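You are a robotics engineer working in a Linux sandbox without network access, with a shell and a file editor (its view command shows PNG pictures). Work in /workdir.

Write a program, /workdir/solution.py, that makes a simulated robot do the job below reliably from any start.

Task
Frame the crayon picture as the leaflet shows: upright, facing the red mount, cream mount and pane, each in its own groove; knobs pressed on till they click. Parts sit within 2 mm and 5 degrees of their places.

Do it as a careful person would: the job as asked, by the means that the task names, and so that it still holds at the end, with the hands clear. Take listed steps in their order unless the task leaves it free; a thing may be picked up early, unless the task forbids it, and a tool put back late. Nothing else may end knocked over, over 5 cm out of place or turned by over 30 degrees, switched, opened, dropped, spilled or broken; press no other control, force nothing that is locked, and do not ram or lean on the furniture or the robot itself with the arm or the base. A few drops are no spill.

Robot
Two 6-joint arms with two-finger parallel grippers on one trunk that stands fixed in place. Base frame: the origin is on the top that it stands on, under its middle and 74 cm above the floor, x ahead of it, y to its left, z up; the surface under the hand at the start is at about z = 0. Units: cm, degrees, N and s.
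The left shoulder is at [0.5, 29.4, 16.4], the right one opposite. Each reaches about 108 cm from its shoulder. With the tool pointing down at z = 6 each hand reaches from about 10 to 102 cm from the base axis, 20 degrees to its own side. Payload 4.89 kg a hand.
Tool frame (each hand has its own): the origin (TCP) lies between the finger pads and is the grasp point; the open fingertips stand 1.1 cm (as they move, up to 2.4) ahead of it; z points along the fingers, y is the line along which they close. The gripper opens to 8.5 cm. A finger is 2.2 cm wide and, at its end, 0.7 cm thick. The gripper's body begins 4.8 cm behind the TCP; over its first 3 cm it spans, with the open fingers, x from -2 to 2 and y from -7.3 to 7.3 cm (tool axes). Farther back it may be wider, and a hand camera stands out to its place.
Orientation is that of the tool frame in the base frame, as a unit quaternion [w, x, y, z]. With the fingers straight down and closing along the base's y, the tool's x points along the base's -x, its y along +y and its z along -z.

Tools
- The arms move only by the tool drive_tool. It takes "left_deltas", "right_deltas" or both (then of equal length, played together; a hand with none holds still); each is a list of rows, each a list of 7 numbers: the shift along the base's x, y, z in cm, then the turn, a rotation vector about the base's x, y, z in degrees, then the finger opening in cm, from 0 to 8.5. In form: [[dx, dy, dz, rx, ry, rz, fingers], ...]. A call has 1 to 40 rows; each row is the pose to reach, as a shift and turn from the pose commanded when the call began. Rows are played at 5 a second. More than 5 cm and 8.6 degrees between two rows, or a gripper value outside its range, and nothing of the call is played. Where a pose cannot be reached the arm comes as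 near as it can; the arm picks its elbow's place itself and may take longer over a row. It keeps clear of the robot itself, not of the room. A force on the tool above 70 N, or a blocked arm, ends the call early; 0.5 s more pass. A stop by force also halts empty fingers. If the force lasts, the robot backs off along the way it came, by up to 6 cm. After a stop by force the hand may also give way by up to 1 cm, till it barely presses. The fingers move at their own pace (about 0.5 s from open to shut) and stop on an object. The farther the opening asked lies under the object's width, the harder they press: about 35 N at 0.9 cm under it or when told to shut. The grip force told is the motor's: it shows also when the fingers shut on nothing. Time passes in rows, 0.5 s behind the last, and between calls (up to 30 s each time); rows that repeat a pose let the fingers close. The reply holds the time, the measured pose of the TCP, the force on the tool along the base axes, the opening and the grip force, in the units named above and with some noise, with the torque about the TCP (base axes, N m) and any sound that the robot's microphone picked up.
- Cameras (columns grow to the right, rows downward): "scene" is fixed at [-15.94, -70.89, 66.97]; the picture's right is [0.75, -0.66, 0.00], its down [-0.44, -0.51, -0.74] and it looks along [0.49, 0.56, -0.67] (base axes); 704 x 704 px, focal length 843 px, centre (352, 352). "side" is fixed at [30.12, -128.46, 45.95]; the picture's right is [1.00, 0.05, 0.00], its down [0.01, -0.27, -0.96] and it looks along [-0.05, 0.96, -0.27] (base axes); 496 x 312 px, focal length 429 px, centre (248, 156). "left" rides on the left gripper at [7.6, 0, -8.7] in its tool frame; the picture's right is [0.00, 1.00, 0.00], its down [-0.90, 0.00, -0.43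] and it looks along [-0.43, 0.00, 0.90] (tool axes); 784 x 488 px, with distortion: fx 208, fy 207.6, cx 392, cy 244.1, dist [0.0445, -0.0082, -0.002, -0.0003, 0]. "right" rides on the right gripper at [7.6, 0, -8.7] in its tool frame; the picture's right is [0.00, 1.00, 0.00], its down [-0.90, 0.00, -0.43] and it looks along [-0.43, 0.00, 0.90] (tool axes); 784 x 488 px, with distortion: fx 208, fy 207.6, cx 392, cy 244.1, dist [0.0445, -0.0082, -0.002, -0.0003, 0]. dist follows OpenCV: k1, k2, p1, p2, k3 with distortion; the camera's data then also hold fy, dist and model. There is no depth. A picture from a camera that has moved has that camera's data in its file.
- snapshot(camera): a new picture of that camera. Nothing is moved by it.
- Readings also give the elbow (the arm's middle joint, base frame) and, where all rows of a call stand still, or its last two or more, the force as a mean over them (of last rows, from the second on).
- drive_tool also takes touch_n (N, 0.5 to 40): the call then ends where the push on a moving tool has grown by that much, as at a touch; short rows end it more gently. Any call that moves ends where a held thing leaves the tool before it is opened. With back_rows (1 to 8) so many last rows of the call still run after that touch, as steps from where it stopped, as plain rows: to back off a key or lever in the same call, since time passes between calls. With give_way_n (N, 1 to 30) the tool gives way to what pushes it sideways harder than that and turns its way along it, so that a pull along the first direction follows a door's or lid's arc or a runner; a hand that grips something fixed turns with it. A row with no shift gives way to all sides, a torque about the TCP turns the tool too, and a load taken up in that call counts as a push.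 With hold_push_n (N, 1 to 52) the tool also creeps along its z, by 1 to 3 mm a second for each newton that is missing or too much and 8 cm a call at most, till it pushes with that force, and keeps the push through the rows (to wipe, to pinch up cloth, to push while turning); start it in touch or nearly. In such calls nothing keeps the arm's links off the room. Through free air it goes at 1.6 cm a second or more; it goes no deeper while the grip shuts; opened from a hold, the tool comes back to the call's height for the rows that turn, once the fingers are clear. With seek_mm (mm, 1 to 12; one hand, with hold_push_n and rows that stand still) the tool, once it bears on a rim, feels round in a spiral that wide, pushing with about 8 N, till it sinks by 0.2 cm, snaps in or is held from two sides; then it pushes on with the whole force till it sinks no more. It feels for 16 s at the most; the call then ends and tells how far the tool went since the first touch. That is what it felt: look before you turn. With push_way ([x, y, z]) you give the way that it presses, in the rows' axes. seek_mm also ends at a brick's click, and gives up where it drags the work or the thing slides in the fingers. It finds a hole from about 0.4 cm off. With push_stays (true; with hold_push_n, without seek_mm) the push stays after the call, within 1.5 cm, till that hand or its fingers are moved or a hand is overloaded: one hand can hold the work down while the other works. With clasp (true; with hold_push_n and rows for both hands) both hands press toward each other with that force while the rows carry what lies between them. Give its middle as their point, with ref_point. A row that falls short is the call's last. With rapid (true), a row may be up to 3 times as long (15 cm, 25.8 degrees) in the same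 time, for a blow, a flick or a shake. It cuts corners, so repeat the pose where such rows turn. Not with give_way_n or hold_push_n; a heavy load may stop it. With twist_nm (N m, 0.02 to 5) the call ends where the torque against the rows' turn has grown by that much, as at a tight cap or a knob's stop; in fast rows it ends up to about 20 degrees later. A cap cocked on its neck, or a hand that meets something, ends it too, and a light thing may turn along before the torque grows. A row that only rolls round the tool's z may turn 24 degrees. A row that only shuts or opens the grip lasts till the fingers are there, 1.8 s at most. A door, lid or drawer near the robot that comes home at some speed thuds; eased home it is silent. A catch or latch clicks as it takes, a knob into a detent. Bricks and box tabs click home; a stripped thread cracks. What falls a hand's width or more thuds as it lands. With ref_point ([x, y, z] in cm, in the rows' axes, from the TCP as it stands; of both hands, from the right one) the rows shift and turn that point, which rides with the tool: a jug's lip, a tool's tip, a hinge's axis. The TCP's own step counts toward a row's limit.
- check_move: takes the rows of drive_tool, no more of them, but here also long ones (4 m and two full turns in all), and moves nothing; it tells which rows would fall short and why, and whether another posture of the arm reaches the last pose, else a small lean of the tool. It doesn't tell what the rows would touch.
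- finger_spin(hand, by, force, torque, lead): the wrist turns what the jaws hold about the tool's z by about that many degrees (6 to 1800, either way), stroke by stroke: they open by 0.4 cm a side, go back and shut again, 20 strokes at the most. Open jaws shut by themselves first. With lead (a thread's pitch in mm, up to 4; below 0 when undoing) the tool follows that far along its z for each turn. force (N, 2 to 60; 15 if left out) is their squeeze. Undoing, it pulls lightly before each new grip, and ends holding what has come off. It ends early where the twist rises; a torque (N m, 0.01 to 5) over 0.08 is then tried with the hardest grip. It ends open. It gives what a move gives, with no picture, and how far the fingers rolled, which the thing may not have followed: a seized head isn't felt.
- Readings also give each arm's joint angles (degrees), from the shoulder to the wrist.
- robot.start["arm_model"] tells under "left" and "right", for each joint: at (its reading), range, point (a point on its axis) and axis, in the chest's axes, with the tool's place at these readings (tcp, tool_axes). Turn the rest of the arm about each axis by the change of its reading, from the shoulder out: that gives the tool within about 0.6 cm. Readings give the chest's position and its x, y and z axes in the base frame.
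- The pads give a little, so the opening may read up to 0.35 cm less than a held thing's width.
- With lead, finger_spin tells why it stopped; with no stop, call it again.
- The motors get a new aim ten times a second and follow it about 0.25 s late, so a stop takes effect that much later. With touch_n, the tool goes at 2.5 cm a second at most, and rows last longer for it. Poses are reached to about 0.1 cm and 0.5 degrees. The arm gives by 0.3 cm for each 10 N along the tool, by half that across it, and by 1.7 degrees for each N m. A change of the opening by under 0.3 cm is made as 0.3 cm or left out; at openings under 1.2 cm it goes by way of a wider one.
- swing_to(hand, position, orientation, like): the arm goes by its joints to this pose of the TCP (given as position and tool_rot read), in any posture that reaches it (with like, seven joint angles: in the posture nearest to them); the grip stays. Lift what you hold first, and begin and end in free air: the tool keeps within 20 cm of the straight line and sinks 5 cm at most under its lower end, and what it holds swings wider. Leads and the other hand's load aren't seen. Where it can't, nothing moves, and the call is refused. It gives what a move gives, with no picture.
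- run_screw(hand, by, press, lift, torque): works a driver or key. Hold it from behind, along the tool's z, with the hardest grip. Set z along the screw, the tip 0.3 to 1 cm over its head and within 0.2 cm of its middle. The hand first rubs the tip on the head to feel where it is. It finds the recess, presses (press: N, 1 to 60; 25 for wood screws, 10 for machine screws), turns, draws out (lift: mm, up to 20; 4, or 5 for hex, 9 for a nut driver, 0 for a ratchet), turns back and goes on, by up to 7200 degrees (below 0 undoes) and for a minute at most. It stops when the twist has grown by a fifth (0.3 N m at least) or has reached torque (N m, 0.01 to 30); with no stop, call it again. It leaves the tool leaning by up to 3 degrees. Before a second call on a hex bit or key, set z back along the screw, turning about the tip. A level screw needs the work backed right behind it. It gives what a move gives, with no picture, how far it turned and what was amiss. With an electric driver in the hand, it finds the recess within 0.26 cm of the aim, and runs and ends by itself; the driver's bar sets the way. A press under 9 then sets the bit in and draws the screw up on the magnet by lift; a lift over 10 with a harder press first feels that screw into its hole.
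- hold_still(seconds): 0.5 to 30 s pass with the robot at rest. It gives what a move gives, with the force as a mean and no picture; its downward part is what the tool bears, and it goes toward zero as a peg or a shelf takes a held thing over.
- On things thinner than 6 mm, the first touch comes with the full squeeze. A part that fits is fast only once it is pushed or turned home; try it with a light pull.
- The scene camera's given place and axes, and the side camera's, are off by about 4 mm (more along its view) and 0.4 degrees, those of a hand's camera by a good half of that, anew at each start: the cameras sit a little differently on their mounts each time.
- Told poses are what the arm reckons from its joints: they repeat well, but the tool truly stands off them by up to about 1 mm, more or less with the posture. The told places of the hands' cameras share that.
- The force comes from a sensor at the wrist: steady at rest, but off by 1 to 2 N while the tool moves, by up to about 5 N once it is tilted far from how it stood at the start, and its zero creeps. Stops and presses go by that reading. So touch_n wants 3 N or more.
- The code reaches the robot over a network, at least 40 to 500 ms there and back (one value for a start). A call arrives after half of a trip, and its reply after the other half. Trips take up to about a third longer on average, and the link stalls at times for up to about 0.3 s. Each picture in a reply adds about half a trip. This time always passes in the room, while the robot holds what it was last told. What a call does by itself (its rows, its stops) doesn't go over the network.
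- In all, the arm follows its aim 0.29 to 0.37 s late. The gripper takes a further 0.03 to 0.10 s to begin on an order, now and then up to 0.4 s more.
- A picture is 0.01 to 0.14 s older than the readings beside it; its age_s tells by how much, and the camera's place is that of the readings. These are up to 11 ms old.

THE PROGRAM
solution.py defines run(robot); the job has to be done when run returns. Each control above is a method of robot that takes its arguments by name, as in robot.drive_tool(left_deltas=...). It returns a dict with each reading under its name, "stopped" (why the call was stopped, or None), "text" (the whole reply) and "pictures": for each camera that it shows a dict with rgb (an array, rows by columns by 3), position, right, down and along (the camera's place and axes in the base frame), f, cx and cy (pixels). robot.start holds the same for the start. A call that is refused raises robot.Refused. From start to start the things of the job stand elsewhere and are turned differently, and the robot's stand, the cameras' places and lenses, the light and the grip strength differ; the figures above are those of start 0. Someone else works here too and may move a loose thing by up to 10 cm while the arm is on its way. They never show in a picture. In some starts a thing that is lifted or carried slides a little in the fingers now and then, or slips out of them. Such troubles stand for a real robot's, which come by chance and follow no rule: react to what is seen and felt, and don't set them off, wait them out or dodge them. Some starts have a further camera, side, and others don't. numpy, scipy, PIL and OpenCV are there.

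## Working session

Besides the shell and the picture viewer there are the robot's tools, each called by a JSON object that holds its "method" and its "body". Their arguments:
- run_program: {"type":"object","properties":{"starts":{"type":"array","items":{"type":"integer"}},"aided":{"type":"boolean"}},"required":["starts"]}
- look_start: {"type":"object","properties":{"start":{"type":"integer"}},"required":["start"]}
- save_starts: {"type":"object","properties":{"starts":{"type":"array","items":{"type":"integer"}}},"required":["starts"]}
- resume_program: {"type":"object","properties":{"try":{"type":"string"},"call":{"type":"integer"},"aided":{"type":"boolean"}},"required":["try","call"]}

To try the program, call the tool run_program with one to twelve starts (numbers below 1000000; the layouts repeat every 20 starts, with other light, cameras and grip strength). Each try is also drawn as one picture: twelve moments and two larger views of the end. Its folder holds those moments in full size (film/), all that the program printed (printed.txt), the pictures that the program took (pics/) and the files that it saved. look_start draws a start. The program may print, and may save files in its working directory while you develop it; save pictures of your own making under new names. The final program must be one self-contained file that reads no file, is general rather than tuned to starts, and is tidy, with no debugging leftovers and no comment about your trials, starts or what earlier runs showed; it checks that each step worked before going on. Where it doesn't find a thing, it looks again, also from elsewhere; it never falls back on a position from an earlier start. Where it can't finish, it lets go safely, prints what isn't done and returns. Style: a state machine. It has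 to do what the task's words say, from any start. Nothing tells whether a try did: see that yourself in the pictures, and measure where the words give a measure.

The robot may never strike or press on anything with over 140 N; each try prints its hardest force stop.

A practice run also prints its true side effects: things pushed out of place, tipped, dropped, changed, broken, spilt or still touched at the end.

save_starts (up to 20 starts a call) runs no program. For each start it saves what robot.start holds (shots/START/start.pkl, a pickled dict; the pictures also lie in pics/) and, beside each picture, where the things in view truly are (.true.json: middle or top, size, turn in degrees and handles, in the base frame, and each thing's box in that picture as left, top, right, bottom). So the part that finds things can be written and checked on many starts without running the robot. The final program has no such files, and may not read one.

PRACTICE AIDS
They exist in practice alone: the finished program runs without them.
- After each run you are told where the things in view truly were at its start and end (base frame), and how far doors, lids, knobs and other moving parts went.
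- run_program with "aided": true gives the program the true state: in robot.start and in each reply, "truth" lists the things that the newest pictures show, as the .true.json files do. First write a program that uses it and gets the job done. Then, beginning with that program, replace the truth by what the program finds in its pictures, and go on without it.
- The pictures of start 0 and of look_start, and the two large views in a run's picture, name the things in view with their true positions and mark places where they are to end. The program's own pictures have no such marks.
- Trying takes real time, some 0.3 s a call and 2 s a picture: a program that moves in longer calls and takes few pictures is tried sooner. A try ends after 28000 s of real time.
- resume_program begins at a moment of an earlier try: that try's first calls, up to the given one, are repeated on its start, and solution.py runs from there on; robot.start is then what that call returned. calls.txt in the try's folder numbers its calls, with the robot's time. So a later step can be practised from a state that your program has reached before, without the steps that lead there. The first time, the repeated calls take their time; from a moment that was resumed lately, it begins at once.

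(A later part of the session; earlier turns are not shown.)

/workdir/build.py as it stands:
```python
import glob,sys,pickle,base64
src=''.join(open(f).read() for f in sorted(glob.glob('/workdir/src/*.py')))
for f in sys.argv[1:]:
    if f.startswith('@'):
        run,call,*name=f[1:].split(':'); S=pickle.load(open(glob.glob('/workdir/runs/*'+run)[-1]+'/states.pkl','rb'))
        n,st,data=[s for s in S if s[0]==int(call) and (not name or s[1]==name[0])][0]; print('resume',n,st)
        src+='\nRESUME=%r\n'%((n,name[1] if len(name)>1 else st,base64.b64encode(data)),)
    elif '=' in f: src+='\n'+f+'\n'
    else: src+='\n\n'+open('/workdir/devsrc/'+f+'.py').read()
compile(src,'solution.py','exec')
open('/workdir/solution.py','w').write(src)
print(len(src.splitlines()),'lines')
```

```bash
cd /workdir && cat src/f_rig.py; cat devsrc/drop.py devsrc/log.py
```

```text
# --------------------------------------------------------------------------
# Moving and looking
# --------------------------------------------------------------------------

ROOM_MARGIN, LOAD_MARGIN, OWN_MARGIN, ARM_MARGIN = 1.2, 0.5, 4.3, 4.0
FARTHEST_X = 68.0
DOWN = turn(y=180)
PARKING = ((46, 33, 40), (52, 38, 42), (54, 46, 44), (44, 52, 42), (40, 28, 46), (30, 62, 42), (40, 34, 56))


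def split_pose(pose):
    """A tool pose as x, y, z, the two parts of its swing from straight down, and its yaw."""
    axis = np.cross(-UP, pose[:3, 2])
    swing = axis[:2] / max(np.linalg.norm(axis), 1e-9) * np.degrees(np.arccos(np.clip(-pose[2, 2], -1, 1)))
    return np.r_[pose[:3, 3], swing, yaw_of(turn(*-swing) @ pose @ inverse(DOWN))]


def join_pose(values):
    return rigid(values[:3]) @ turn(*values[3:5]) @ turn(z=values[5]) @ DOWN


def strides(waypoints, shift_step, turn_step):
    """Tool poses along a chain of split poses, easing in and out of each leg."""
    poses = []
    for start, end in zip(waypoints, waypoints[1:]):
        size = max(np.linalg.norm((end - start)[:3]) / shift_step,
                   (np.linalg.norm((end - start)[3:5]) + abs(end[5] - start[5])) / turn_step)
        if size > 1e-3:
            speeds = np.r_[0.5, np.ones(int(size)), 0.5]
            poses += [join_pose(start + (end - start) * t) for t in np.cumsum(speeds) / speeds.sum()]
    return poses


def shortest_chain(nodes, passable):
    """The shortest chain of split poses from the first to the second with only passable legs, or None."""
    legs = nodes[:, None] - nodes[None]
    efforts, passed = np.linalg.norm(legs[..., :3], axis=-1) + np.linalg.norm(legs[..., 3:], axis=-1) / 6 + 3, set()
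    for _ in range(150):
        previous, chain = csgraph.dijkstra(efforts, indices=0, return_predecessors=True)[1], [1]
        while chain[0] > 0:
            chain.insert(0, previous[chain[0]])
        if chain[0] < 0:
            break
        for leg in zip(chain, chain[1:]):
            if leg not in passed and not passable(nodes[list(leg)]):
                efforts[leg] = np.inf
                break
            passed.add(leg)
        else:
            return nodes[chain]
    return None


def parkings(hand):
    return [hand_pose((x, SIDE[hand] * y, z), 0) for x, y, z in PARKING]


def with_sag(load, pads):
    """A load's spheres with a margin, and again as far down as it may slide between the pads."""
    sag = np.clip((load[:, 2] + load[:, 3]).max() - pads[:, 2].min(), 0, 3)
    return np.vstack([load + (0, 0, -depth, LOAD_MARGIN) for depth in (0, sag)])


class Rig:
    """The robot with its latest readings, and what is known of the things around it."""

    def __init__(self, robot):
        self.robot, self.reading, self.things, self.clicks = robot, robot.start, [], 0
        self.mounts = {hand: Mount() for hand in HANDS}
        self.grips = {hand: min(self.opening(hand), 8.5) for hand in HANDS}
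        self.shoulders = {hand: np.add(robot.start["arm_model"][hand]["point"][0], robot.start["chest position"])
                          for hand in HANDS}

    # Readings

    def tool(self, hand):
        w, x, y, z = self.reading[hand + "_tool_rot"]
        return rigid(self.reading[hand + "_position"], Rotation.from_quat([x, y, z, w]).as_matrix())

    def tools(self):
        return {hand: self.tool(hand) for hand in HANDS}

    def opening(self, hand):
        return self.reading[hand + "_grip_width"]

    def load(self, hand):
        return next((thing for thing in self.things if thing.parent == hand), None)

    def look(self, hand):
        picture = self.robot.snapshot(camera=hand)["pictures"][hand]
        axes = Rotation.from_matrix(np.c_[picture["right"], picture["down"], picture["along"]]).as_matrix()
        tools = self.tools()
        tools[hand][:3, :3] = axes @ CAMERA_MOUNT[:3, :3].T
        return View(picture, hand, tools, {h: self.opening(h) for h in HANDS}, self.mounts[hand])

    # Plain moves

    def rows(self, hand, poses, start):
        return [[float(v) for v in (*(pose[:3, 3] - start[:3, 3]), *rotvec(pose[:3, :3] @ start[:3, :3].T),
                                    self.grips[hand])] for pose in poses]

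    def drive(self, hand, poses, grip=None, **options):
        """Play the poses; returns why the robot stopped early, or None."""
        if grip is not None:
            self.grips[hand] = grip
        poses, start = list(poses) + [poses[-1]], self.tool(hand)
        while poses:
            turned = [np.linalg.norm(gap(start, pose)[3:]) > 160 for pose in poses[:40]]
            count = turned.index(True) if any(turned) else len(turned)
            self.reading = self.robot.drive_tool(**{hand + "_deltas": self.rows(hand, poses[:count], start)}, **options)
            self.clicks += bool(re.search(r"heard:.*(snap|click)", self.reading["text"]))
            if self.reading["stopped"]:
                return self.reading["stopped"]
            poses, start = poses[count:], poses[count - 1]
        return None

    def straight(self, hand, goal, step=1.5, **options):
        """Go in a straight line, step cm a row."""
        start, end = split_pose(self.tool(hand)), split_pose(goal)
        end[5] = start[5] + wrap(end[5] - start[5])
        return self.drive(hand, strides([start, end], step, 4) or [goal], **options)

    def settle(self, hand, goal, point=(0, 0, 0)):
        """Take out the little by which a move misses its goal, at a point given in the tool frame."""
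        for roll_limit in (0.3, 0.3) + (0.5,) * 5:
            tool = self.tool(hand)
            miss = carry(goal, point) - carry(tool, point)
            if np.any(np.abs(gap(tool, goal)[3:]) > (0.5, 0.5, roll_limit)):
                self.straight(hand, goal)
            elif np.abs(miss * (1, 1, 0.4)).max() > 0.05:
                self.drive(hand, [shift(*0.7 * miss) @ tool])
            else:
                break

    def lower(self, hand, depth, step, force):
        """Go straight down, step cm a row; True if a touch of that force ended the move."""
        count = int(np.ceil(max(depth, 0.01) / step))
        poses = [shift(z=-depth * (row + 1) / count) @ self.tool(hand) for row in range(count)]
        return self.drive(hand, poses, touch_n=force) is not None

    def lift(self, hand, height, step=1.0, **options):
        return self.straight(hand, shift(z=height) @ self.tool(hand), step, **options)

    def back_off(self, hand, distance, **options):
        return self.straight(hand, self.tool(hand) @ shift(z=-distance), 1.0, **options)

    def resting_force(self, hand):
        self.reading = self.robot.hold_still(seconds=0.6)
        return np.array(self.reading[hand + "_ft_force"])

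    def set_grip(self, hand, opening):
        self.drive(hand, [self.tool(hand)] * 3, opening)

    # Moves that keep clear of things

    def posture(self, hand, tool=None, opening=None):
        return Posture(self.shoulders[hand], self.tool(hand) if tool is None else tool,
                       self.opening(hand) if opening is None else opening)

    def others(self, hand, tool=None):
        """Spheres over the other arm and what it holds, as it stands or with its tool at a pose."""
        other, load = OTHER[hand], self.load(OTHER[hand])
        tool = self.tool(other) if tool is None else tool
        posture = self.posture(other, tool)
        held = [place_spheres(tool @ load.pose, load.shape.spheres())] if load else []
        return np.vstack([posture.spheres, posture.pads] + held)

    def room(self, spheres, but=None):
        """How far the spheres are from the table and from all things that no hand holds."""
        gaps = [box_gap(spheres, thing.world(), thing.shape.bulk) for thing in self.things
                if thing is not but and thing.parent not in HANDS]
        return min(gaps + [(spheres[:, 2] - spheres[:, 3]).min()])

    def clearance(self, hand, tool, opening, others=None, load=None, working_on=None, margin=ROOM_MARGIN):
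        """The room to spare (cm) with the tool at a pose; load is spheres in the tool frame.

        The hand may touch the thing that it is working on, and its pads are then left out.
        """
        posture = self.posture(hand, tool, opening)
        if not posture.reached:
            return -99.0
        links = np.vstack([posture.root[4:], posture.middle]) + (0, 0, 0, margin)
        end = (posture.end if working_on else np.vstack([posture.end, posture.pads])) + (0, 0, 0, margin)
        body = np.vstack([posture.spheres, posture.pads])
        spare = [posture.own_gap() - OWN_MARGIN, FARTHEST_X - (body[:, 0] + body[:, 3]).max()]
        if load is not None:
            load = place_spheres(tool, load)
            spare.append(sphere_gap(load, posture.root) - 2.0)
            body = np.vstack([body, load])
            end = end if working_on else np.vstack([end, with_sag(load, posture.pads)])
        spare.append(sphere_gap(body, TRUNK))
        if others is not None:
            spare.append(sphere_gap(body, others) - ARM_MARGIN)
        if working_on and working_on.parent not in HANDS:
            spare.append(box_gap(links, working_on.world(), working_on.shape.bulk))
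        return min(spare + [self.room(np.vstack([links, end]), working_on)])

    def route(self, hand, goal, opening=None, other_tool=None):
        """A chain of split poses that leads the hand clear of everything to goal, or None."""
        opening = max(self.opening(hand), opening or 0)
        others, thing = self.others(hand, other_tool), self.load(hand)
        load = place_spheres(thing.pose, thing.shape.spheres()) if thing else None
        start, end = split_pose(self.tool(hand)), split_pose(goal)
        first, last = self.posture(hand), self.posture(hand, goal)
        sweep = SIDE[hand] * (last.heading - first.heading) - (last.roll - first.roll)
        end[5] = start[5] + sweep + wrap(end[5] - start[5] - sweep)

        def spare(pose):
            return self.clearance(hand, pose, opening, others, load)

        ends = [(pose, max(spare(pose), -5.0)) for pose in (self.tool(hand), goal)]
        if ends[1][1] < -0.6:
            return None

        def free(pose):
            """Straight above a tight end, the way may be as tight as there."""
            aside = [np.linalg.norm((pose - at)[:2, 3]) + np.linalg.norm(gap(at, pose)[3:]) / 8 for at, _ in ends]
            return spare(pose) >= min(0.0, *(room + 0.5 * away for (_, room), away in zip(ends, aside))) - 0.1

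        def passable(leg):
            poses = strides(leg, 1.5, 6)
            return all(free(pose) for first in (2, 0, 4, 1, 3) for pose in poses[first::5])

        chance, nodes = np.random.default_rng(1), [start, end]
        risen = [np.r_[at[:2], max(start[2], end[2]) + rise, at[3:]]
                 for at in (start, end) for rise in (0, 2, 5, 8, 13, 19, 26)]
        loose = chance.normal(np.linspace(start, end, 70) + (0, 0, 7, 0, 0, 0), (10, 10, 7, 6, 6, 15))
        for more in ([], risen, loose):
            nodes += [node for node in more if free(join_pose(node))]
            if (chain := shortest_chain(np.array(nodes), passable)) is not None:
                return chain
        return None

    def travel(self, hand, goal, grip=None):
        """Go to a pose through free air; False if there is no clear way."""
        chain = self.route(hand, goal, grip)
        if chain is None:
            return False
        pace = (2.5, 6.0) if self.load(hand) else (4.0, 8.0)
        stopped = self.drive(hand, strides(chain, *pace) or [goal], grip)
        off = gap(self.tool(hand), goal)
        if stopped or np.linalg.norm(off[:3]) > 0.6 or np.linalg.norm(off[3:]) > 2:
            raise Trouble(f"the {hand} arm did not arrive ({stopped or 'it fell short'})")
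        return True

    def travel_to_any(self, hand, goals, grip=None):
        return any(self.travel(hand, goal, grip) for goal in goals)

    def reach(self, hand, goals, grip=None):
        """Go to the first pose with a clear way, if need be after the other hand has made room; returns its index."""
        for index, goal in enumerate(goals):
            if self.travel(hand, goal, grip):
                return index
            for aside in parkings(OTHER[hand]):
                if self.route(hand, goal, grip, aside) is not None and self.travel(OTHER[hand], aside):
                    if self.travel(hand, goal, grip):
                        return index
        raise Trouble(f"the {hand} arm has no clear way")

    def park(self, hand, keep_off=()):
        """Take a hand out of the way, and off the other arm's postures that are to come."""
        if self.step_aside(hand, keep_off):
            return
        if self.load(OTHER[hand]) or not (self.step_aside(OTHER[hand]) and self.step_aside(hand, keep_off)):
            raise Trouble(f"the {hand} arm has no clear way aside")

    def step_aside(self, hand, keep_off=()):
        others = np.vstack([self.others(hand)] + [posture.spheres for posture in keep_off])
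        poses = [pose for pose in parkings(hand) if self.clearance(hand, pose, 8.5) > 0]
        poses.sort(key=lambda pose: -min(sphere_gap(self.posture(hand, pose).spheres, others), 9))
        return self.travel_to_any(hand, poses)

    def vantages(self, hand, points, facings, distance, keep_off=None):
        """Clear poses, best first, whose camera sees all the points from about one of the facings."""
        chance, count, centre = np.random.default_rng(2), 12000, np.mean(points, axis=0)
        facings = np.array(facings, float) / np.linalg.norm(facings, axis=1, keepdims=True)
        wanted = facings[chance.integers(len(facings), size=count)]
        ways = wanted + chance.normal(0, 1, (count, 3)) * chance.uniform(0.05, 0.5, (count, 1))
        ways /= np.linalg.norm(ways, axis=1, keepdims=True)
        ranges = distance * chance.uniform(0.9, 1.5, count)
        swings = chance.normal(0, 1, (count, 3)) * (1, 1, 0) * chance.uniform(0, 30, (count, 1))
        yaws = chance.uniform(-180, 180, (count, 1)) * UP
        axes = (Rotation.from_rotvec(swings, degrees=True) * Rotation.from_rotvec(yaws, degrees=True)).as_matrix()
        axes = axes @ DOWN[:3, :3]
        eyes = centre + ways * ranges[:, None]
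        seen = (np.array(points)[None] - eyes[:, None]) @ (axes @ CAMERA_MOUNT[:3, :3])
        across, down = (seen[..., i] / np.maximum(seen[..., 2], 1e-6) for i in (0, 1))
        fits = np.all((np.abs(across) < 1.2) & (down > -0.95) & (down < 0.08), axis=1)
        cost = (np.degrees(np.arccos(np.clip(np.sum(ways * wanted, 1), -1, 1))) + 40 * ranges / distance
                + 0.3 * np.linalg.norm(swings, axis=1) + 10 * np.abs(across).max(1))
        others = self.others(hand) if keep_off is None else keep_off
        order = np.flatnonzero(fits)[np.argsort(cost[fits])]
        poses = (rigid(eyes[index] - axes[index] @ CAMERA_MOUNT[:3, 3], axes[index]) for index in order[:1500])
        return itertools.islice((pose for pose in poses if abs(self.posture(hand, pose).roll) < 150
                                 and self.clearance(hand, pose, self.opening(hand), others) > 1.5), 8)
DROP_PARTS=()   # indices of parts to drop once, at a random fraction of the carry
_drive0=Rig.drive; _CARRYING=[False]; _DROPPED=set(); FRACTION=None
_carry0=Job.carry
def _carry(self):
    _CARRYING[0]=True
    try: return _carry0(self)
    finally: _CARRYING[0]=False
Job.carry=_carry
def _dropping(self,hand,poses,grip=None,**o):
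    j=_JOB[0]; k=len(j.frame.parts) if j.frame else -1
    if _CARRYING[0] and k in DROP_PARTS and k not in _DROPPED and self.load(hand) and len(poses)>6:
        _DROPPED.add(k)
        f=FRACTION or np.random.default_rng(int(abs(j.frame.foot.pose[0,3])*1000)+k).uniform(0,1)
        d=np.r_[0,np.cumsum([np.linalg.norm((a-b)[:2,3])+0.25 for a,b in zip(poses,poses[1:])])]
        n=int(np.clip(np.searchsorted(d,f*d[-1]),2,len(poses)-1))
        if n>30: _drive0(self,hand,poses[:n-8]); poses=poses[n-8:]; n=8
        rows=self.rows(hand,poses[:n+2],self.tool(hand))
        for r in rows[n-1:]: r[6]=j.width+1.5
        self.reading=self.robot.drive_tool(**{hand+'_deltas':rows})
        _log('  INDUCED DROP',j.part.name,'%.2f'%f,(poses[n-1]@j.part.pose)[:3,3])
        return 'dropped'
    return _drive0(self,hand,poses,grip,**o)
Rig.drive=_dropping
import pickle, time as _time, copy as _copy, traceback as _tb
np.set_printoptions(precision=2,suppress=True,linewidth=200)
_L=open('log.txt','w'); _VIEWS=[]; _FITS=[]; _JOB=[None]
def _log(*a):
    t=_JOB[0].rig.reading['time_s'] if _JOB[0] else 0
    print('%6.1f'%t,*a,file=_L,flush=True)
def _six(p): return np.r_[p[:3,3],rotvec(p[:3,:3])]
def _wrap(cls,name,after=None,before=None):
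    f=getattr(cls,name)
    def g(self,*a,**k):
        b=before(self,*a,**k) if before else None
        r=f(self,*a,**k)
        if after: after(self,r,b,*a,**k)
        return r
    setattr(cls,name,g)
import io as _io
_STATES=[]
class _P(pickle.Pickler):
    def persistent_id(s,o):
        if isinstance(o,type) and globals().get(o.__name__) is o and o is not Rotation: return ('c',o.__name__)
        if isinstance(o,Shape): return ('s',[k for k,v in SHAPES.items() if v is o][0])
        if type(o).__name__=='_Count': return ('r',0)
def _dump(job):
    r,t=job.rig.reading,job.trouble; job.rig.reading={k:v for k,v in r.items() if k not in('pictures','truth')}; job.trouble=None
    b=_io.BytesIO(); _P(b).dump(job); job.rig.reading,job.trouble=r,t; return b.getvalue()
def _load(data,robot):
    class U(pickle.Unpickler):
        def persistent_load(s,p): return globals()[p[1]] if p[0]=='c' else SHAPES[p[1]] if p[0]=='s' else robot
    return U(_io.BytesIO(data)).load()
def _state(name):
    f=getattr(Job,name)
    def g(self):
        _STATES.append((_N[0],name,_dump(self)))
        _log('==',name.upper(),self.part.name if self.part else '',self.hand or '','call',_N[0],'cpu %.0f'%_time.process_time())
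        try: return f(self)
        except Trouble as e: _log('!! TROUBLE',e); raise
    setattr(Job,name,g)
for _s in State:
    if _s.name!='DONE': _state(_s.name.lower())
def _truth(rig,p):
    w={'red mount':'red','cream mount':'cream','picture':'crayon'}.get(p.name,p.name)
    return [(t['centre'],t['yaw'],t['tilt']) for t in _TRUTH.values() if w in t['name']]
_TRUTH={}
def _looked(self,v,b,hand):
    v.id=len(_VIEWS); v.call=_N[0]
    _VIEWS.append(({'png':cv2.imencode('.png',v.rgb.astype(np.uint8))[1],'f':v.focal[0],'fy':v.focal[1],'cx':v.centre[0]+.5,'cy':v.centre[1]+.5,'dist':v.dist},hand,v.tools,v.openings))
_wrap(Rig,'look',_looked)
def _snap(views,things,fitted):
    al=list(things)+[t for t in fitted if t not in things]
    for t in list(al):
        if isinstance(t.parent,Thing) and t.parent not in al: al.append(t.parent)
    return dict(views=[(v.id,v.offset.pose.copy(),v.mount.pose.copy()) for v in views],
        things=[(t.name,t.pose.copy(),al.index(t.parent) if isinstance(t.parent,Thing) else t.parent,t.pivot.copy()) for t in al],fitted=[al.index(t) for t in fitted])
_refine=refine; _QUIET=[False]
def refine(fitted,views,things,*a,**k):
    before=[t.pose.copy() for t in fitted]
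    r=_refine(fitted,views,things,*a,**k)
    if things and not _QUIET[0]:
        _FITS.append(_snap(views,things,fitted))
        if len(fitted)>1: _log('  joint#%d'%(len(_FITS)-1),[v.id for v in views],' | '.join('%s %.2f %s'%(t.name,s,gap(b@t.pivot,t.pose@t.pivot)) for t,s,b in zip(fitted,r,before)),'off',_six(views[-1].offset.pose))
    return r
def _fitted(self,r,b,thing,views,*a,**k):
    if self.rig.things: _log('  fit#%d'%(len(_FITS)-1),thing.name,[v.id for v in views],'%.2f'%r,'moved',gap(b@thing.pivot,thing.pose@thing.pivot))
_wrap(Scout,'fit',_fitted,lambda self,t,*a,**k:t.pose.copy())
def _drove(self,r,b,hand,poses,grip=None,**o):
    tx=self.reading['text']; snd=[l for l in tx.split('\n') if 'sound' in l.lower() or 'microph' in l.lower() or 'heard' in l.lower()]
    if o or r or snd or len(poses)==3 and grip is not None:
        j=_JOB[0]; h='rel %s'%gap(j.tool_over_seat(0)@j.part.pose,self.tool(hand)@j.part.pose) if j.part is not None and j.part.parent==hand else 'miss %s'%gap(poses[-1],self.tool(hand))
        _log('  drive',hand,o,h,'F',np.array(self.reading[hand+'_ft_force']),'open %.2f'%self.opening(hand),'STOP '+str(r)[:90] if r else '',snd or '')
_wrap(Rig,'drive',_drove)
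_wrap(Rig,'resting_force',lambda s,r,b,h:_log('  rest',r))
_wrap(Job,'plan',lambda s,r,b:s.part and _log('  plan',s.hand,s.part.name,*(('grasp',split_pose(s.move.grasp.pose),'open',s.move.opening,'direct',s.move.direct) if r is State.APPROACH else ('entry',split_pose(s.move.entry()),'dip %.0f'%s.move.dip,s.move.reach,s.move.length) if r is State.SCOOP else (s.move[-1],))))
_wrap(Scout,'find',lambda s,r,b,p,*a:_log('  FOUND',p.name,(p.world()@p.shape.centre)[:3,3],'z axis',p.world()[:3,2],'y axis',p.world()[:3,1],_truth(s.rig,p)))
_wrap(Frame,'fits',lambda s,r,b,p,*a:_log('  misfit',p.name,s.misfit(p,*a)))
_wrap(Scout,'calibrate',lambda s,r,b,h,f:_log('  mount',h,gap(CAMERA_MOUNT,s.rig.mounts[h].pose),'foot',_six(f.pose)))
_wrap(Scout,'survey',lambda s,r,b:_log('  found',[(t.name,_six(t.pose)[[0,1,5]].round(1).tolist()) for t in s.rig.things[:4]]))
_wrap(Scout,'name_sheets',lambda s,r,b,sh:_log('  sheets',[(t.name,_six(t.pose)[[0,1,5]].round(1).tolist()) for t in sh]))
_N=[0]
class _Count:
    def __init__(s,r): s.r=r; s.start=r.start; s.Refused=r.Refused; s.T=open('texts.txt','w')
    def __getattr__(s,n):
        f=getattr(s.r,n)
        def g(**k):
            _N[0]+=1; o=f(**k)
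            if o.get('truth'):
                for nm in {t['name'] for t in o['truth']}:
                    for i,t in enumerate([t for t in o['truth'] if t['name']==nm]): _TRUTH[nm,i]=t
            if n!='snapshot': print(_N[0],n,{a:b for a,b in k.items() if 'deltas' not in a},o['text'],file=s.T,flush=True)
            return o
        return g
RESUME=None
def run(robot):
    robot=_Count(robot)
    if RESUME:
        import base64
        _N[0]=RESUME[0]; job=_load(base64.b64decode(RESUME[2]),robot)
        for k,v in vars(Job(robot)).items(): vars(job).setdefault(k,v)
        vars(job.planner).setdefault("tried",[])
        for m in job.rig.mounts.values(): vars(m).setdefault("grey",np.array([4.82,4.86,4.87]))
        job.rig.reading=robot.start; first=[getattr(State,RESUME[1].upper())]; sv=Job.survey
        Job.survey=lambda s: first.pop() if first else sv(s)
    else: job=Job(robot)
    _JOB[0]=job
    try: job.run()
    except Exception: _log(_tb.format_exc()); raise
    finally:
        pickle.dump((_VIEWS,_FITS),open('fits.pkl','wb')); pickle.dump(_STATES,open('states.pkl','wb'))
        print('mounted',len(job.frame.parts) if job.frame else 0,'clicks',job.rig.clicks)
```

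```bash
cd /workdir && cat src/c_vision.py src/d_find.py
```

```text
# --------------------------------------------------------------------------
# Pictures, and fitting shapes to their edges
# --------------------------------------------------------------------------

CAMERA_MOUNT = shift(7.6, 0, -8.75) @ turn(y=-25.5) @ turn(z=90)
PROFILE_STEP = 0.5
UNIT_STEPS = [nudge(1e-3 * row) for row in np.eye(6)]


def fingertip(opening):
    """How far the fingertips stand ahead of the TCP."""
    return 5.715 * np.sqrt(1 - (opening / 11.43 - 0.103) ** 2) - 3.285


def gripper_boxes(opening):
    """What the gripper hides, in the tool frame."""
    half, tip = opening / 2, fingertip(opening)
    boxes = [box(3.9, 4.5, (-16, -6.8)), box(2.0, 4.5, (-8, -4.8))]
    for side in (-1, 1):
        boxes += [box(1.15, (side * half, side * (half + 0.8)), (tip - 4, tip + 0.03)),
                  box(1.15, (side * (half + 0.7), side * (half + 1.6)), (tip - 4, tip - 0.3)),
                  box(2.0, (side * half, side * (half + 3.4)), (-8, tip - 3.5)),
                  box(2.0, (side * half, side * 7.4), (-8, tip - 5.5))]
    return boxes


class Unknown:
    """A pose that pictures can correct; sigma tells how far it may be from its guess."""

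    def __init__(self, pose, sigma=(0,) * 6):
        self.pose, self.pivot = pose, np.eye(4)
        self.expect(sigma)

    def expect(self, sigma):
        self.guess, self.sigma = self.pose.copy(), np.array(sigma, float)

    def stepped(self, step):
        return self.pose @ about(self.pivot, step)

    def strayed(self):
        return gap(self.guess @ self.pivot, self.pose @ self.pivot)


class Mount(Unknown):
    """How a camera sits on its hand, and the tone in which it shows the bare table."""

    def __init__(self):
        super().__init__(CAMERA_MOUNT)
        self.grey = None


class Thing(Unknown):
    """A shape whose pose is given in the room, on its parent thing, or in a hand's tool frame."""

    def __init__(self, name, pose, parent=None):
        super().__init__(pose)
        self.name, self.shape, self.parent = name, SHAPES[name], parent

    def world(self, tools=None):
        if self.parent in HANDS:
            return tools[self.parent] @ self.pose
        return self.pose if self.parent is None else self.parent.world() @ self.pose


class View:
    """One picture of a hand camera, with both hands as they stood."""

    def __init__(self, picture, hand, tools, openings, mount):
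        self.hand, self.tools, self.openings, self.mount = hand, tools, openings, mount
        self.offset = Unknown(np.eye(4))
        self.focal = np.array([picture["f"], picture.get("fy", picture["f"])])
        self.centre = np.array([picture["cx"], picture["cy"]]) - 0.5
        self.dist = picture.get("dist", np.zeros(5))
        self.rgb = np.asarray(picture["rgb"], np.float32)
        smooth = cv2.GaussianBlur(self.rgb, (0, 0), 0.6)
        self.tone = 12 * np.sqrt(smooth + 20)
        grain = self.tone - cv2.GaussianBlur(self.tone, (0, 0), 1.5)
        self.faint = 0.5 + 1.2 * float(np.median(np.abs(grain)))
        self.colours = None

    def tool(self, hand):
        return self.tools[hand] @ self.offset.pose if hand == self.hand else self.tools[hand]

    def camera(self):
        return self.tool(self.hand) @ self.mount.pose

    def seen(self, thing):
        """The thing's pose in the camera's axes."""
        return inverse(self.camera()) @ thing.world({hand: self.tool(hand) for hand in HANDS})

    def pixels(self, points):
        """Pixels of points given in the camera's axes; far outside for what is out of view."""
        depth = np.maximum(points[..., 2], 1e-6)
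        x, y = points[..., 0] / depth, points[..., 1] / depth
        ahead = x * x + y * y < 4.5
        x, y = np.where(ahead, x, 0), np.where(ahead, y, 0)
        r2 = x * x + y * y
        k1, k2, p1, p2, k3 = self.dist
        radial = 1 + r2 * (k1 + r2 * (k2 + r2 * k3))
        u = x * radial + 2 * p1 * x * y + p2 * (r2 + 2 * x * x)
        v = y * radial + 2 * p2 * x * y + p1 * (r2 + 2 * y * y)
        return np.where(ahead[..., None], np.stack([u, v], -1) * self.focal + self.centre, -1e3)

    def inside(self, pixels, margin=4):
        size = np.array(self.rgb.shape[1::-1])
        return np.all((pixels > margin) & (pixels < size - 1 - margin), axis=-1)

    def depth(self, rays, things, base=None):
        """How many of its own lengths each ray (camera axes) runs till it meets a gripper or a thing.

        What stands on the base counts as larger, lest its edges be taken for those of the base.
        """
        to_camera = inverse(self.camera())
        solids = [(to_camera @ self.tool(h), gripper_boxes(self.openings[h]), 0.05) for h in HANDS]
        solids += [(self.seen(t), *((t.shape.bulk, 0.35) if base and t.parent is base else (t.shape.solids, 0.04)))
                   for t in things]
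        return np.min([first_hit(rays, *solid) for solid in solids], axis=0)

    def hidden(self, points, things, own=None):
        """Which points (camera axes) lie behind a gripper, one of the things or their own thing."""
        blocked = self.depth(points, things, own) < 1 - 0.3 / np.linalg.norm(points, axis=-1)
        return blocked | (first_hit(points, self.seen(own), own.shape.solids, -0.03) < 1) if own else blocked


def first_hit(rays, pose, boxes, grow):
    eye, runs = inverse(pose)[:3, 3], pose[:3, :3].T @ rays.reshape(-1, 3).T
    reciprocal = 1 / np.where(np.abs(runs) < 1e-9, 1e-9, runs)
    nearest = np.full(runs.shape[1], 1e3)
    for low, high in boxes:
        a, b = (low - grow - eye)[:, None] * reciprocal, (high + grow - eye)[:, None] * reciprocal
        enter, leave = np.minimum(a, b).max(0), np.maximum(a, b).min(0)
        nearest = np.where((enter < leave) & (enter > 0), np.minimum(enter, nearest), nearest)
    return nearest.reshape(rays.shape[:-1])


def sample(image, pixels):
    """Bilinear values of an image at an array of pixels."""
    count = pixels[..., 0].size
    padded = np.zeros((-(-count // 1024) * 1024, 2), np.float32)
    padded[:count] = pixels.reshape(-1, 2)
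    values = cv2.remap(image, padded.reshape(-1, 1024, 2), None, cv2.INTER_LINEAR,
                       borderMode=cv2.BORDER_REPLICATE)
    return values.reshape((-1,) + image.shape[2:])[:count].reshape(pixels.shape[:-1] + image.shape[2:])


class Trace:
    """The visible edges of one thing in one view, and the contrast found across them."""

    def __init__(self, view, thing, things, reach):
        self.view, self.thing = view, thing
        pose = view.seen(thing)
        edges = thing.shape.edges(inverse(pose)[:3, 3])
        spans = np.linalg.norm(edges[:, 1] - edges[:, 0], axis=1)
        ranges = np.linalg.norm(carry(pose, edges.mean(1)), axis=1)
        counts = np.clip(np.round(spans / ranges * view.focal[0] / 7), 1, 30).astype(int)
        self.edge = np.repeat(np.arange(len(edges)), counts)
        along = np.concatenate([(np.arange(n) + 0.5) / n for n in counts])
        start, run = edges[self.edge, 0], (edges[:, 1] - edges[:, 0])[self.edge]
        points = start + run * along[:, None]
        half = 0.4 * run / counts[self.edge, None]
        ends = np.stack([carry(pose, points - half), carry(pose, points + half)])
        tips = view.pixels(ends)
        tangent = tips[1] - tips[0]
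        length = np.linalg.norm(tangent, axis=1)
        keep = view.inside(tips).all(0) & (length > 1.0)
        keep &= ~view.hidden(ends, [t for t in things if t is not thing], thing).any(0)
        self.points, self.edge, tangent = points[keep], self.edge[keep], tangent[keep]
        self.way = np.abs(run[keep]).argmax(1)
        self.normal = tangent[:, ::-1] * (1, -1) / length[keep, None]
        self.origin = self.project()
        self.weight = np.minimum(length[keep] / 5, 1) / self.crowding(length[keep]) ** 2
        self.offsets = np.arange(-reach, reach + 0.01, PROFILE_STEP)
        self.profile = self.contrast(tangent) if keep.any() else np.zeros((0, len(self.offsets)))

    def crowding(self, lengths):
        """For each sample, about how many edges run too close beside it to be told apart."""
        between = self.origin[None] - self.origin[:, None]
        across = np.abs(np.einsum("ijk,ik->ij", between, self.normal))
        beside = np.linalg.norm(between, axis=-1) < np.hypot(across, 0.63 * lengths[None])
        beside &= (self.edge[None] != self.edge[:, None]) & (np.abs(self.normal @ self.normal.T) > 0.9)
        return 1 + np.sum(beside * np.clip(3.2 - across, 0, 1), axis=1)

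    def contrast(self, tangent):
        offsets = np.r_[self.offsets[0] - PROFILE_STEP, self.offsets, self.offsets[-1] + PROFILE_STEP]
        strip = (self.origin[:, None, None] + offsets[None, :, None, None] * self.normal[:, None, None]
                 + np.linspace(-0.5, 0.5, 5)[None, None, :, None] * tangent[:, None, None])
        tones = sample(self.view.tone, strip).mean(2)
        return np.linalg.norm(tones[:, 2:] - tones[:, :-2], axis=-1) / np.sqrt(3)

    def project(self):
        return self.view.pixels(carry(self.view.seen(self.thing), self.points))

    def moved(self):
        """How far each sample has gone across its edge since the picture was read."""
        return np.sum((self.project() - self.origin) * self.normal, axis=1)

    def slopes(self, unknowns):
        """Pixels across each edge for a unit step in each of the unknowns' six ways."""
        base, result = self.moved(), np.zeros((len(self.points), 6 * len(unknowns)))
        for index, unknown in enumerate(unknowns):
            if unknown in (self.thing, self.thing.parent, self.view.offset, self.view.mount):
                pose = unknown.pose
                for way in np.flatnonzero(unknown.sigma):
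                    unknown.pose = unknown.stepped(UNIT_STEPS[way])
                    result[:, 6 * index + way] = (self.moved() - base) * 1e3
                    unknown.pose = pose
        return result

    def peaks(self):
        """Places across each edge where the contrast peaks, and how clear each peak is."""
        left, middle, right = self.profile[:, :-2], self.profile[:, 1:-1], self.profile[:, 2:]
        is_peak = (middle > left) & (middle >= right)
        bend = np.minimum(left - 2 * middle + right, -1e-6)
        places = self.offsets[1:-1] + PROFILE_STEP * np.clip(0.5 * (left - right) / bend, -1, 1)
        rival = 0.25 * ndimage.maximum_filter1d(middle, 13, axis=1)
        clear = middle ** 2 / (middle ** 2 + (1.5 * self.view.faint) ** 2 + rival ** 2)
        return places, np.where(is_peak, clear, 0)

    def match(self, width):
        """Each sample's distance to the best peak within about width pixels, and its worth."""
        places, clear = self.peaks()
        apart = places - self.moved()[:, None]
        worth = clear / (1 + (apart / width) ** 2) ** 2
        best = worth.argmax(1)[:, None]
        return np.take_along_axis(apart, best, 1)[:, 0], np.take_along_axis(worth, best, 1)[:, 0]


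def agreement(traces, unseen=0.0):
    """How well the pictures show the traced edges, from 0 to 1. Edges of each direction count alike."""
    ways, weights = (np.concatenate([getattr(t, name) for t in traces] + [[]]) for name in ("way", "weight"))
    if weights.sum() < 4:
        return unseen
    worth = np.concatenate([t.match(2.0)[1] for t in traces if len(t.points)])
    amounts = np.bincount(ways.astype(int), weights)
    return float(np.average(worth, weights=weights / np.maximum(amounts, 12)[ways.astype(int)]))


def support(thing, views, things, unseen=0.0):
    return agreement([Trace(view, thing, things, 6) for view in views], unseen)


def search(thing, views, things, spread):
    """Move a thing to where its edges meet the most contrast, within spread (six half ranges)."""
    ways = np.flatnonzero(spread)
    spread, kept = np.array(spread, float)[ways], thing.sigma
    thing.sigma = np.isin(np.arange(6), ways).astype(float)
    traces = [Trace(view, thing, things, 24) for view in views]
    slopes = np.vstack([t.slopes([thing])[:, ways] for t in traces])
    thing.sigma = kept
    if len(slopes) < 4:
        return
    weight = np.concatenate([t.weight for t in traces])
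    ridges = np.vstack([np.pad(t.peaks()[1], ((0, 0), (1, 1))) for t in traces])
    rows, middle = np.arange(len(slopes)), ridges.shape[1] // 2
    chance = np.random.default_rng(0)
    starts = np.vstack([np.zeros(len(ways)), chance.uniform(-1, 1, (2500, len(ways)))])
    for blur, scatter in ((2.0, 0.2), (1.3, 0.07), (0.8, 0.025), (0.8, 0)):
        kernel = np.exp(-0.5 * (np.arange(-12, 13) * PROFILE_STEP / blur) ** 2)
        padded = np.pad(ridges, ((0, 0), (12, 12)))
        field = np.max([k * padded[:, i:i + ridges.shape[1]] for i, k in enumerate(kernel)], axis=0)
        columns = np.round((starts * spread) @ slopes.T / PROFILE_STEP).astype(int) + middle
        scores = field[rows, np.clip(columns, 0, 2 * middle)] @ weight / weight.sum()
        best = starts[np.argsort(0.01 * (starts ** 2).sum(1) - scores)[:25]]
        starts = np.vstack([best, np.repeat(best, 50, 0) + chance.normal(0, scatter, (1250, len(ways)))])
    step = np.zeros(6)
    step[ways] = best[0] * spread
    thing.pose = thing.stepped(nudge(step))


def refine(fitted, views, things, widths=(2.0, 1.2, 0.8)):
    """Least-squares fit of all free poses to the edges; returns each fitted thing's support."""
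    unknowns = list(fitted) + [v.offset for v in views] + list({id(v.mount): v.mount for v in views}.values())
    unknowns = [u for u in unknowns if u.sigma.any()]
    sigma = np.concatenate([u.sigma for u in unknowns] + [np.zeros(0)])
    free = sigma > 0
    for width in widths:
        traces = [Trace(view, thing, things, 6) for view in views for thing in fitted]
        traces = [t for t in traces if len(t.points)]
        if not traces or not free.any():
            break
        slopes = np.vstack([t.slopes(unknowns) for t in traces])[:, free]
        for _ in range(4):
            apart, worth = map(np.concatenate, zip(*[t.match(width) for t in traces]))
            weight = worth * np.concatenate([t.weight for t in traces]) / 0.7 ** 2
            off = np.concatenate([u.strayed() for u in unknowns])[free]
            normal = slopes.T @ (slopes * weight[:, None]) + np.diag(sigma[free] ** -2)
            step = np.zeros(len(sigma))
            step[free] = np.linalg.solve(normal, slopes.T @ (weight * apart) - off / sigma[free] ** 2)
            for unknown, own_step in zip(unknowns, step.reshape(-1, 6)):
                unknown.pose = unknown.stepped(nudge(own_step))
    return [agreement([t for t in traces if t.thing is thing]) for thing in fitted]


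# --------------------------------------------------------------------------
# Finding things anywhere on the table
# --------------------------------------------------------------------------

CELL = 0.3
TABLE_X, TABLE_Y = np.arange(2, 70, CELL), np.arange(-78, 72, CELL)


def ramp(value, zero, one):
    return np.clip((value - zero) / (one - zero), 0, 1)


def log_tones(view):
    return np.log(cv2.GaussianBlur(view.rgb, (0, 0), 0.8) + 4)


def table_tones(view):
    """The tones that a picture has in places all over the table."""
    points = carry(inverse(view.camera()), grid(np.arange(12, 56), np.arange(-55, 56), 0))
    pixels = view.pixels(points)
    return sample(log_tones(view), pixels)[view.inside(pixels) & ~view.hidden(points, [])]


def of_hue(tones, tone, tolerance):
    return tones[np.ptp(tones - tone, axis=1) < tolerance]


def balance(views):
    """Take the commonest hue in one camera's pictures of the whole table for that of the bare table."""
    tones = np.vstack([table_tones(view) for view in views])
    tones = tones[tones.mean(1) > np.percentile(tones.mean(1), 20)]
    views[0].mount.grey = np.median(max((of_hue(tones, tone, 0.04) for tone in tones[::20]), key=len), axis=0)


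def colours(view):
    """How much each pixel has of each of the kit's colours, with the bare table taken as grey."""
    if view.colours is None:
        bare = of_hue(table_tones(view), view.mount.grey, 0.05)
        tones = log_tones(view) - np.median(np.vstack([bare] + 30 * [view.mount.grey]), axis=0)
        red, yellow, light = tones[..., 0] - tones[..., 1], tones[..., 1] - tones[..., 2], tones.mean(2)
        dull = np.maximum(np.abs(red), np.abs(yellow))
        found = {
            "wood": ramp(yellow, 0.1, 0.2) * ramp(red - 0.75 * yellow, 0.05, 0) * ramp(light, -0.6, -0.3),
            "walnut": ramp(red, 0.08, 0.18) * ramp(red - 0.68 * yellow, -0.03, 0.04) * ramp(red, 0.85, 0.7),
            "brass": ramp(yellow, 0.38, 0.55) * ramp(red - 0.45 * yellow, 0.06, -0.02) * ramp(light, -1.2, -0.8),
            "red": ramp(red, 0.5, 0.8),
            "grey": ramp(dull, 0.16, 0.08) * ramp(light, 0.4, 0.2),
            "white": ramp(dull, 0.22, 0.14) * ramp(light, 0.1, 0.35),
            "sky": ramp(red + yellow, -0.02, -0.12),
        }
        found.update({"not " + name: 1 - found[name] for name in ("brass", "white")})
        view.colours = {name: value.astype(np.float32) for name, value in found.items()}
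    return view.colours


def colour_share(colour, thing, points, views, things):
    """The mean of a colour over those of a thing's points that the views show, or None."""
    values = []
    for view in views:
        seen = carry(view.seen(thing), points)
        pixels = view.pixels(seen)
        clear = view.inside(pixels) & ~view.hidden(seen, [t for t in things if t is not thing])
        values += list(sample(colours(view)[colour], pixels)[clear])
    return float(np.mean(values)) if values else None


def looks_right(thing, views, things):
    """How well the thing's colours are shown where it is thought to be, from 0 to 1."""
    shares = [colour_share(cue, thing, points, views, things)
              for cue, points in thing.shape.marks if not cue.startswith("edge")]
    return min((share for share in shares if share is not None), default=1.0)


class TopView:
    """Pictures laid out on level planes over the table, to slide shapes over."""

    def __init__(self, views):
        self.views, self.planes, self.maps = views, {}, {}

    def plane(self, height):
        if height not in self.planes:
            x, y = np.meshgrid(TABLE_X, TABLE_Y, indexing="ij")
            layers = []
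            for view in self.views:
                points = carry(inverse(view.camera()), np.stack([x, y, np.full_like(x, height)], -1))
                pixels = view.pixels(points)
                clear = np.kron(~view.hidden(points[::3, ::3], []), np.ones((3, 3), bool))[:len(x), :x.shape[1]]
                clear = ndimage.binary_erosion(clear & view.inside(pixels), iterations=2)
                layers.append((view, pixels, clear.astype(np.float32)))
            self.planes[height] = layers
        return self.planes[height]

    def fuse(self, height, layers):
        weights = [clear for _, _, clear in self.plane(height)]
        return (sum(w * layer for w, layer in zip(weights, layers)) + 0.003) / (sum(weights) + 0.01)

    def colour(self, name, height):
        if (name, height) not in self.maps:
            layers = [sample(colours(view)[name], pixels) for view, pixels, _ in self.plane(height)]
            self.maps[name, height] = self.fuse(height, layers)
        return self.maps[name, height]

    def edge(self, direction, height):
        """How clearly an edge runs across the direction (degrees) at or next to each cell."""
        if ("edge", height) not in self.maps:
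            tensors = []
            for view, pixels, _ in self.plane(height):
                dx, dy = np.gradient(sample(view.tone, pixels) / view.faint, axis=(0, 1))
                tensors.append([cv2.blur(t.mean(2), (2, 2)) for t in (dx * dx - dy * dy, 2 * dx * dy)])
            self.maps["edge", height] = tensors
        c, s = float(np.cos(np.radians(2 * direction))), float(np.sin(np.radians(2 * direction)))
        energies = [np.maximum(c * a + s * b, 0) for a, b in self.maps["edge", height]]
        return self.fuse(height, [cv2.dilate(e / (e + 6), np.ones((3, 3), np.uint8)) for e in energies])

    def candidates(self, shape, yaws, count):
        """The likeliest poses of a shape that stands on the table, turned by one of the yaws."""
        best = np.zeros((len(TABLE_X), len(TABLE_Y)), np.float32)
        best_yaw, border = np.zeros_like(best), 90
        for yaw in yaws:
            pose, score = turn(z=yaw), 1.0
            for cue, points in shape.marks:
                points, total = carry(pose, points), 0.0
                for height in set(np.round(points[:, 2], 1)):
                    if cue.startswith("edge"):
                        axis = pose[:3, "xy".index(cue[-1])]
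                        field = self.edge(np.degrees(np.arctan2(axis[1], axis[0])), height)
                    else:
                        field = self.colour(cue, height)
                    field = np.pad(field, border)
                    level = points[np.round(points[:, 2], 1) == height]
                    for i, j in np.round(level[:, :2] / CELL).astype(int) + border:
                        total = total + field[i:i + best.shape[0], j:j + best.shape[1]]
                score = score * total / len(points)
            best_yaw[score > best] = yaw
            best = np.maximum(best, score)
        best = best ** (1 / len(shape.marks))
        result = []
        for _ in range(count):
            i, j = np.unravel_index(cv2.blur(best, (2, 2)).argmax(), best.shape)
            if best[i, j] > 0.25:
                result.append(flat(TABLE_X[i], TABLE_Y[j], 0, best_yaw[i, j]))
            best[max(i - 9, 0):i + 10, max(j - 9, 0):j + 10] = 0
        return result
```

```bash
cd /workdir && cat src/d_hunt.py
```

```text
# --------------------------------------------------------------------------
# Finding a part that lies any way up
# --------------------------------------------------------------------------

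DIRECTIONS, UNSEEN = 8, 0.3
FACES = np.array([turn(), turn(x=180), turn(x=90), turn(x=-90), turn(y=90), turn(y=-90)])
COMPASS = ring(0, 1, 0, 24)[:, :2]


class Evidence:
    """The edges of a picture that the known things do not account for, sorted by their direction."""

    def __init__(self, view, known):
        self.view, self.fields = view, {}
        height, width = view.tone.shape[:2]
        pixels = np.stack(np.meshgrid(np.arange(0, width, 2.0), np.arange(0, height, 2.0)), -1)
        lens = np.array([[view.focal[0], 0, view.centre[0]], [0, view.focal[1], view.centre[1]], [0, 0, 1]])
        rays = cv2.undistortPoints(pixels.reshape(-1, 1, 2), lens, np.array(view.dist, float))
        rays = np.c_[rays[:, 0], np.ones(len(rays))].reshape(*pixels.shape[:2], 3)
        depth = view.depth(rays, known)
        for leaflet in (thing for thing in known if thing.name == "leaflet"):
            depth[first_hit(rays, view.seen(leaflet), leaflet.shape.bulk, 0) < depth] = 0
        self.depth = depth.repeat(2, 0).repeat(2, 1)[:height, :width].astype(np.float32)

        fresh = np.ones((height, width), np.uint8)
        for thing in known:
            trace = Trace(view, thing, known, 1)
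            along = 7 * trace.normal[:, ::-1] * (1, -1)
            strokes = np.round(np.stack([trace.origin - along, trace.origin + along], 1)).astype(np.int32)
            cv2.polylines(fresh, strokes, False, 0, 4)

        dy, dx = np.gradient((view.tone - cv2.GaussianBlur(view.tone, (0, 0), 2.5)) / view.faint, axis=(0, 1))
        x, y = np.meshgrid(*[np.arange(-5, 6)] * 2)
        energies = []
        for angle in np.arange(DIRECTIONS) * np.pi / DIRECTIONS:
            c, s = float(np.cos(angle)), float(np.sin(angle))
            line = np.exp(-0.5 * (((c * x + s * y) / 3) ** 2 + ((c * y - s * x) / 0.6) ** 2)).astype(np.float32)
            line[line < 0.1] = 0
            energies.append(np.square(cv2.filter2D(c * dy - s * dx, -1, line / line.sum())).mean(2))
        strongest = np.max(energies, 0)
        rival = 0.15 * cv2.dilate(strongest, np.ones((7, 7), np.uint8)) + 0.25
        clutter = 8 * cv2.GaussianBlur(np.median(energies, 0), (0, 0), 6)
        self.ridges = [fresh * energy / (strongest + rival + clutter) for energy in energies]

    def field(self, blur):
        """The ridges, each widened to about blur pixels."""
        if blur not in self.fields:
            disc = cv2.getStructuringElement(cv2.MORPH_ELLIPSE, (2 * round(blur) + 1,) * 2)
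            self.fields[blur] = np.array([cv2.GaussianBlur(cv2.dilate(ridge, disc), (0, 0), 0.3 + blur / 2)
                                          for ridge in self.ridges])
        return self.fields[blur]

    def spots(self, pixels, depths):
        """Rows and columns of the pixels, and whether what lies there is in sight."""
        sighted = self.view.inside(pixels)
        columns, rows = np.moveaxis(np.where(sighted[..., None], pixels + 0.5, 0).astype(np.int32), -1, 0)
        return rows, columns, sighted & (depths < self.depth[rows, columns] + 0.6)

    def rate(self, shape, poses, blur):
        """For each pose a row: how well the picture shows the shape's edges and colours there."""
        poses = (inverse(self.view.camera()) @ poses).astype(np.float32)

        def project(points):
            seen = np.einsum("nij,kj->nki", poses[:, :3, :3], points.astype(np.float32), optimize=True)
            seen += poses[:, None, :3, 3]
            return self.view.pixels(seen), seen[..., 2]

        cues = []
        if len(shape.sketch):
            lengths = np.linalg.norm(shape.sketch[:, 1] - shape.sketch[:, 0], axis=1)
            pieces = [np.linspace(*edge, int(length // 3.5) + 2) for edge, length in zip(shape.sketch, lengths)]
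            starts, ends = (np.vstack([piece[span] for piece in pieces]) for span in (np.s_[:-1], np.s_[1:]))
            middles = (starts + ends) / 2
            (pixels, depths), (ahead, _) = project(middles), project(0.9 * middles + 0.1 * ends)
            run = ahead - pixels
            bins = np.round(np.arctan2(run[..., 1], run[..., 0]) * DIRECTIONS / np.pi).astype(np.int32) % DIRECTIONS
            rows, columns, sighted = self.spots(pixels, depths)
            eyes = -np.einsum("nji,nj->ni", poses[:, :3, :3], poses[:, :3, 3])
            outward = np.isclose(middles, shape.bulk[0][1]) * 1.0 - np.isclose(middles, shape.bulk[0][0])
            facing = np.any(outward * (eyes[:, None] - middles) > 0, axis=-1) | (np.abs(outward).sum(1) < 2)
            values = np.where(sighted, self.field(blur)[bins, rows, columns], UNSEEN)
            cues.append(np.sum(values * facing, 1) / np.maximum(facing.sum(1), 1))
        for colour, points in shape.marks:
            rows, columns, sighted = self.spots(*project(points))
            cues.append(np.where(sighted, colours(self.view)[colour][rows, columns], UNSEEN).mean(1))
        return np.transpose(cues)


class KnobEvidence:
    """The outline of a knob in a close picture, and the shades in which its hole may show."""

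    def __init__(self, view, knob):
        tones = log_tones(view) - view.mount.grey
        self.view, self.light, yellow = view, tones.mean(2), tones[..., 1] - tones[..., 2]
        brass = yellow > np.minimum(ndimage.minimum_filter(yellow, 7) + 0.35, 0.65)
        labels = ndimage.label(brass & (ndimage.maximum_filter(yellow, 5) > 0.7))[0]
        pixels = view.pixels(carry(view.seen(knob), knob.shape.clouds[0]))
        met = labels[tuple(pixels[view.inside(pixels)].astype(int).T[::-1])]
        blob = np.argwhere(labels == np.bincount(met[met > 0]).argmax()) if met.any() else np.full((1, 2), -99)
        self.extent = (blob[:, ::-1] @ COMPASS.T).max(0) + 0.4

    def rate(self, shape, poses, blur):
        """For each pose a row: how well the outline fits, and over 1 if the hole is seen where it should be."""
        poses = inverse(self.view.camera()) @ poses

        def project(points):
            return self.view.pixels(points @ poses[:, :3, :3].transpose(0, 2, 1) + poses[:, None, :3, 3])

        misses = (project(shape.clouds[0]) @ COMPASS.T).max(1) - self.extent
        hole, face = (sample(self.light, project(ring(0, radius, 0, 8))) for radius in (0.3, 0.62))
        facing = np.sum(poses[:, :3, 2] * poses[:, :3, 3], 1) / np.linalg.norm(poses[:, :3, 3], axis=1)
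        shown = ramp(facing, 0.25, 0.6) * (ramp(face - hole, -0.1, 0.4).mean(1) - 0.5)
        return np.c_[np.mean(1 / (1 + (misses / blur) ** 2), 1), 1 + shown]


def resting_poses(shape, near, count):
    """Poses by chance in which a shape might have come to rest, most of them near a place."""
    chance = np.random.default_rng(3)
    heights = np.ptp(shape.corners @ FACES[:, 2, :3].T, axis=0)
    likely = 1 / (heights + 3)
    tilts = chance.normal(0, 1, (count, 3)) * (1, 1, 0) * chance.choice((0, 8, 25), (count, 1))
    yaws = chance.uniform(0, 360, (count, 1)) * UP
    poses = nudges(np.c_[0 * yaws, yaws]) @ nudges(np.c_[0 * tilts, tilts])
    poses = poses @ FACES[chance.choice(len(FACES), count, p=likely / likely.sum())]
    poses[:, :2, 3] = near[:2] + chance.normal(0, 1, (count, 2)) * chance.choice((5, 10, 25), (count, 1))
    poses = poses @ inverse(shape.centre)
    floors = chance.choice((0, 0, RACK_FLOOR, BOARD_TOP, BOARD_TOP, FOOT_TOP), count)
    poses[:, 2, 3] = floors - (poses[:, 2, :3] @ shape.corners.T).min(1)
    return poses


def hunt(shape, evidence, poses, pivot, ways, count):
    """Let the best of many guessed poses climb by random steps about the pivot; returns the best few."""
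    chance = np.random.default_rng(4)

    def rate(guesses, blur):
        lots = np.array_split(guesses, len(guesses) // 8000 + 1)
        return np.concatenate([np.mean([seen.rate(shape, lot, blur) for seen in evidence], 0).prod(1) for lot in lots])

    scores = rate(poses, 6)
    for keep, blur, stride in ((600, 6, 1), (400, 6, 1), (250, 4, 0.8), (150, 4, 0.6), (100, 2, 0.4), (70, 2, 0.3),
                               (50, 1, 0.2), (50, 1, 0.1)):
        poses = poses[np.argsort(-scores)[:keep]]
        steps = chance.normal(0, stride, (len(poses), 50, 6)) * ways * (chance.random((len(poses), 50, 6)) < 0.6)
        steps[:, 0] = 0
        tries = poses.repeat(50, 0) @ about(pivot, nudges(steps.reshape(-1, 6)))
        rates = rate(tries, blur).reshape(-1, 50)
        poses, scores = tries[50 * np.arange(len(poses)) + rates.argmax(1)], rates.max(1)
    best = []
    for pose in poses[np.argsort(-scores)]:
        if all(np.linalg.norm(gap(pose @ shape.centre, other @ shape.centre)[:3]) > 0.8 for other in best):
            best.append(pose)
    return best[:count]
```

```bash
cd /workdir && rm -rf tmp/src_0030 && cp -r src tmp/src_0030 && python3 build.py log && df -h /workdir | tail -1
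```

```text
2700 lines
/dev/vda        252G  8.9G   73G  11% /
```

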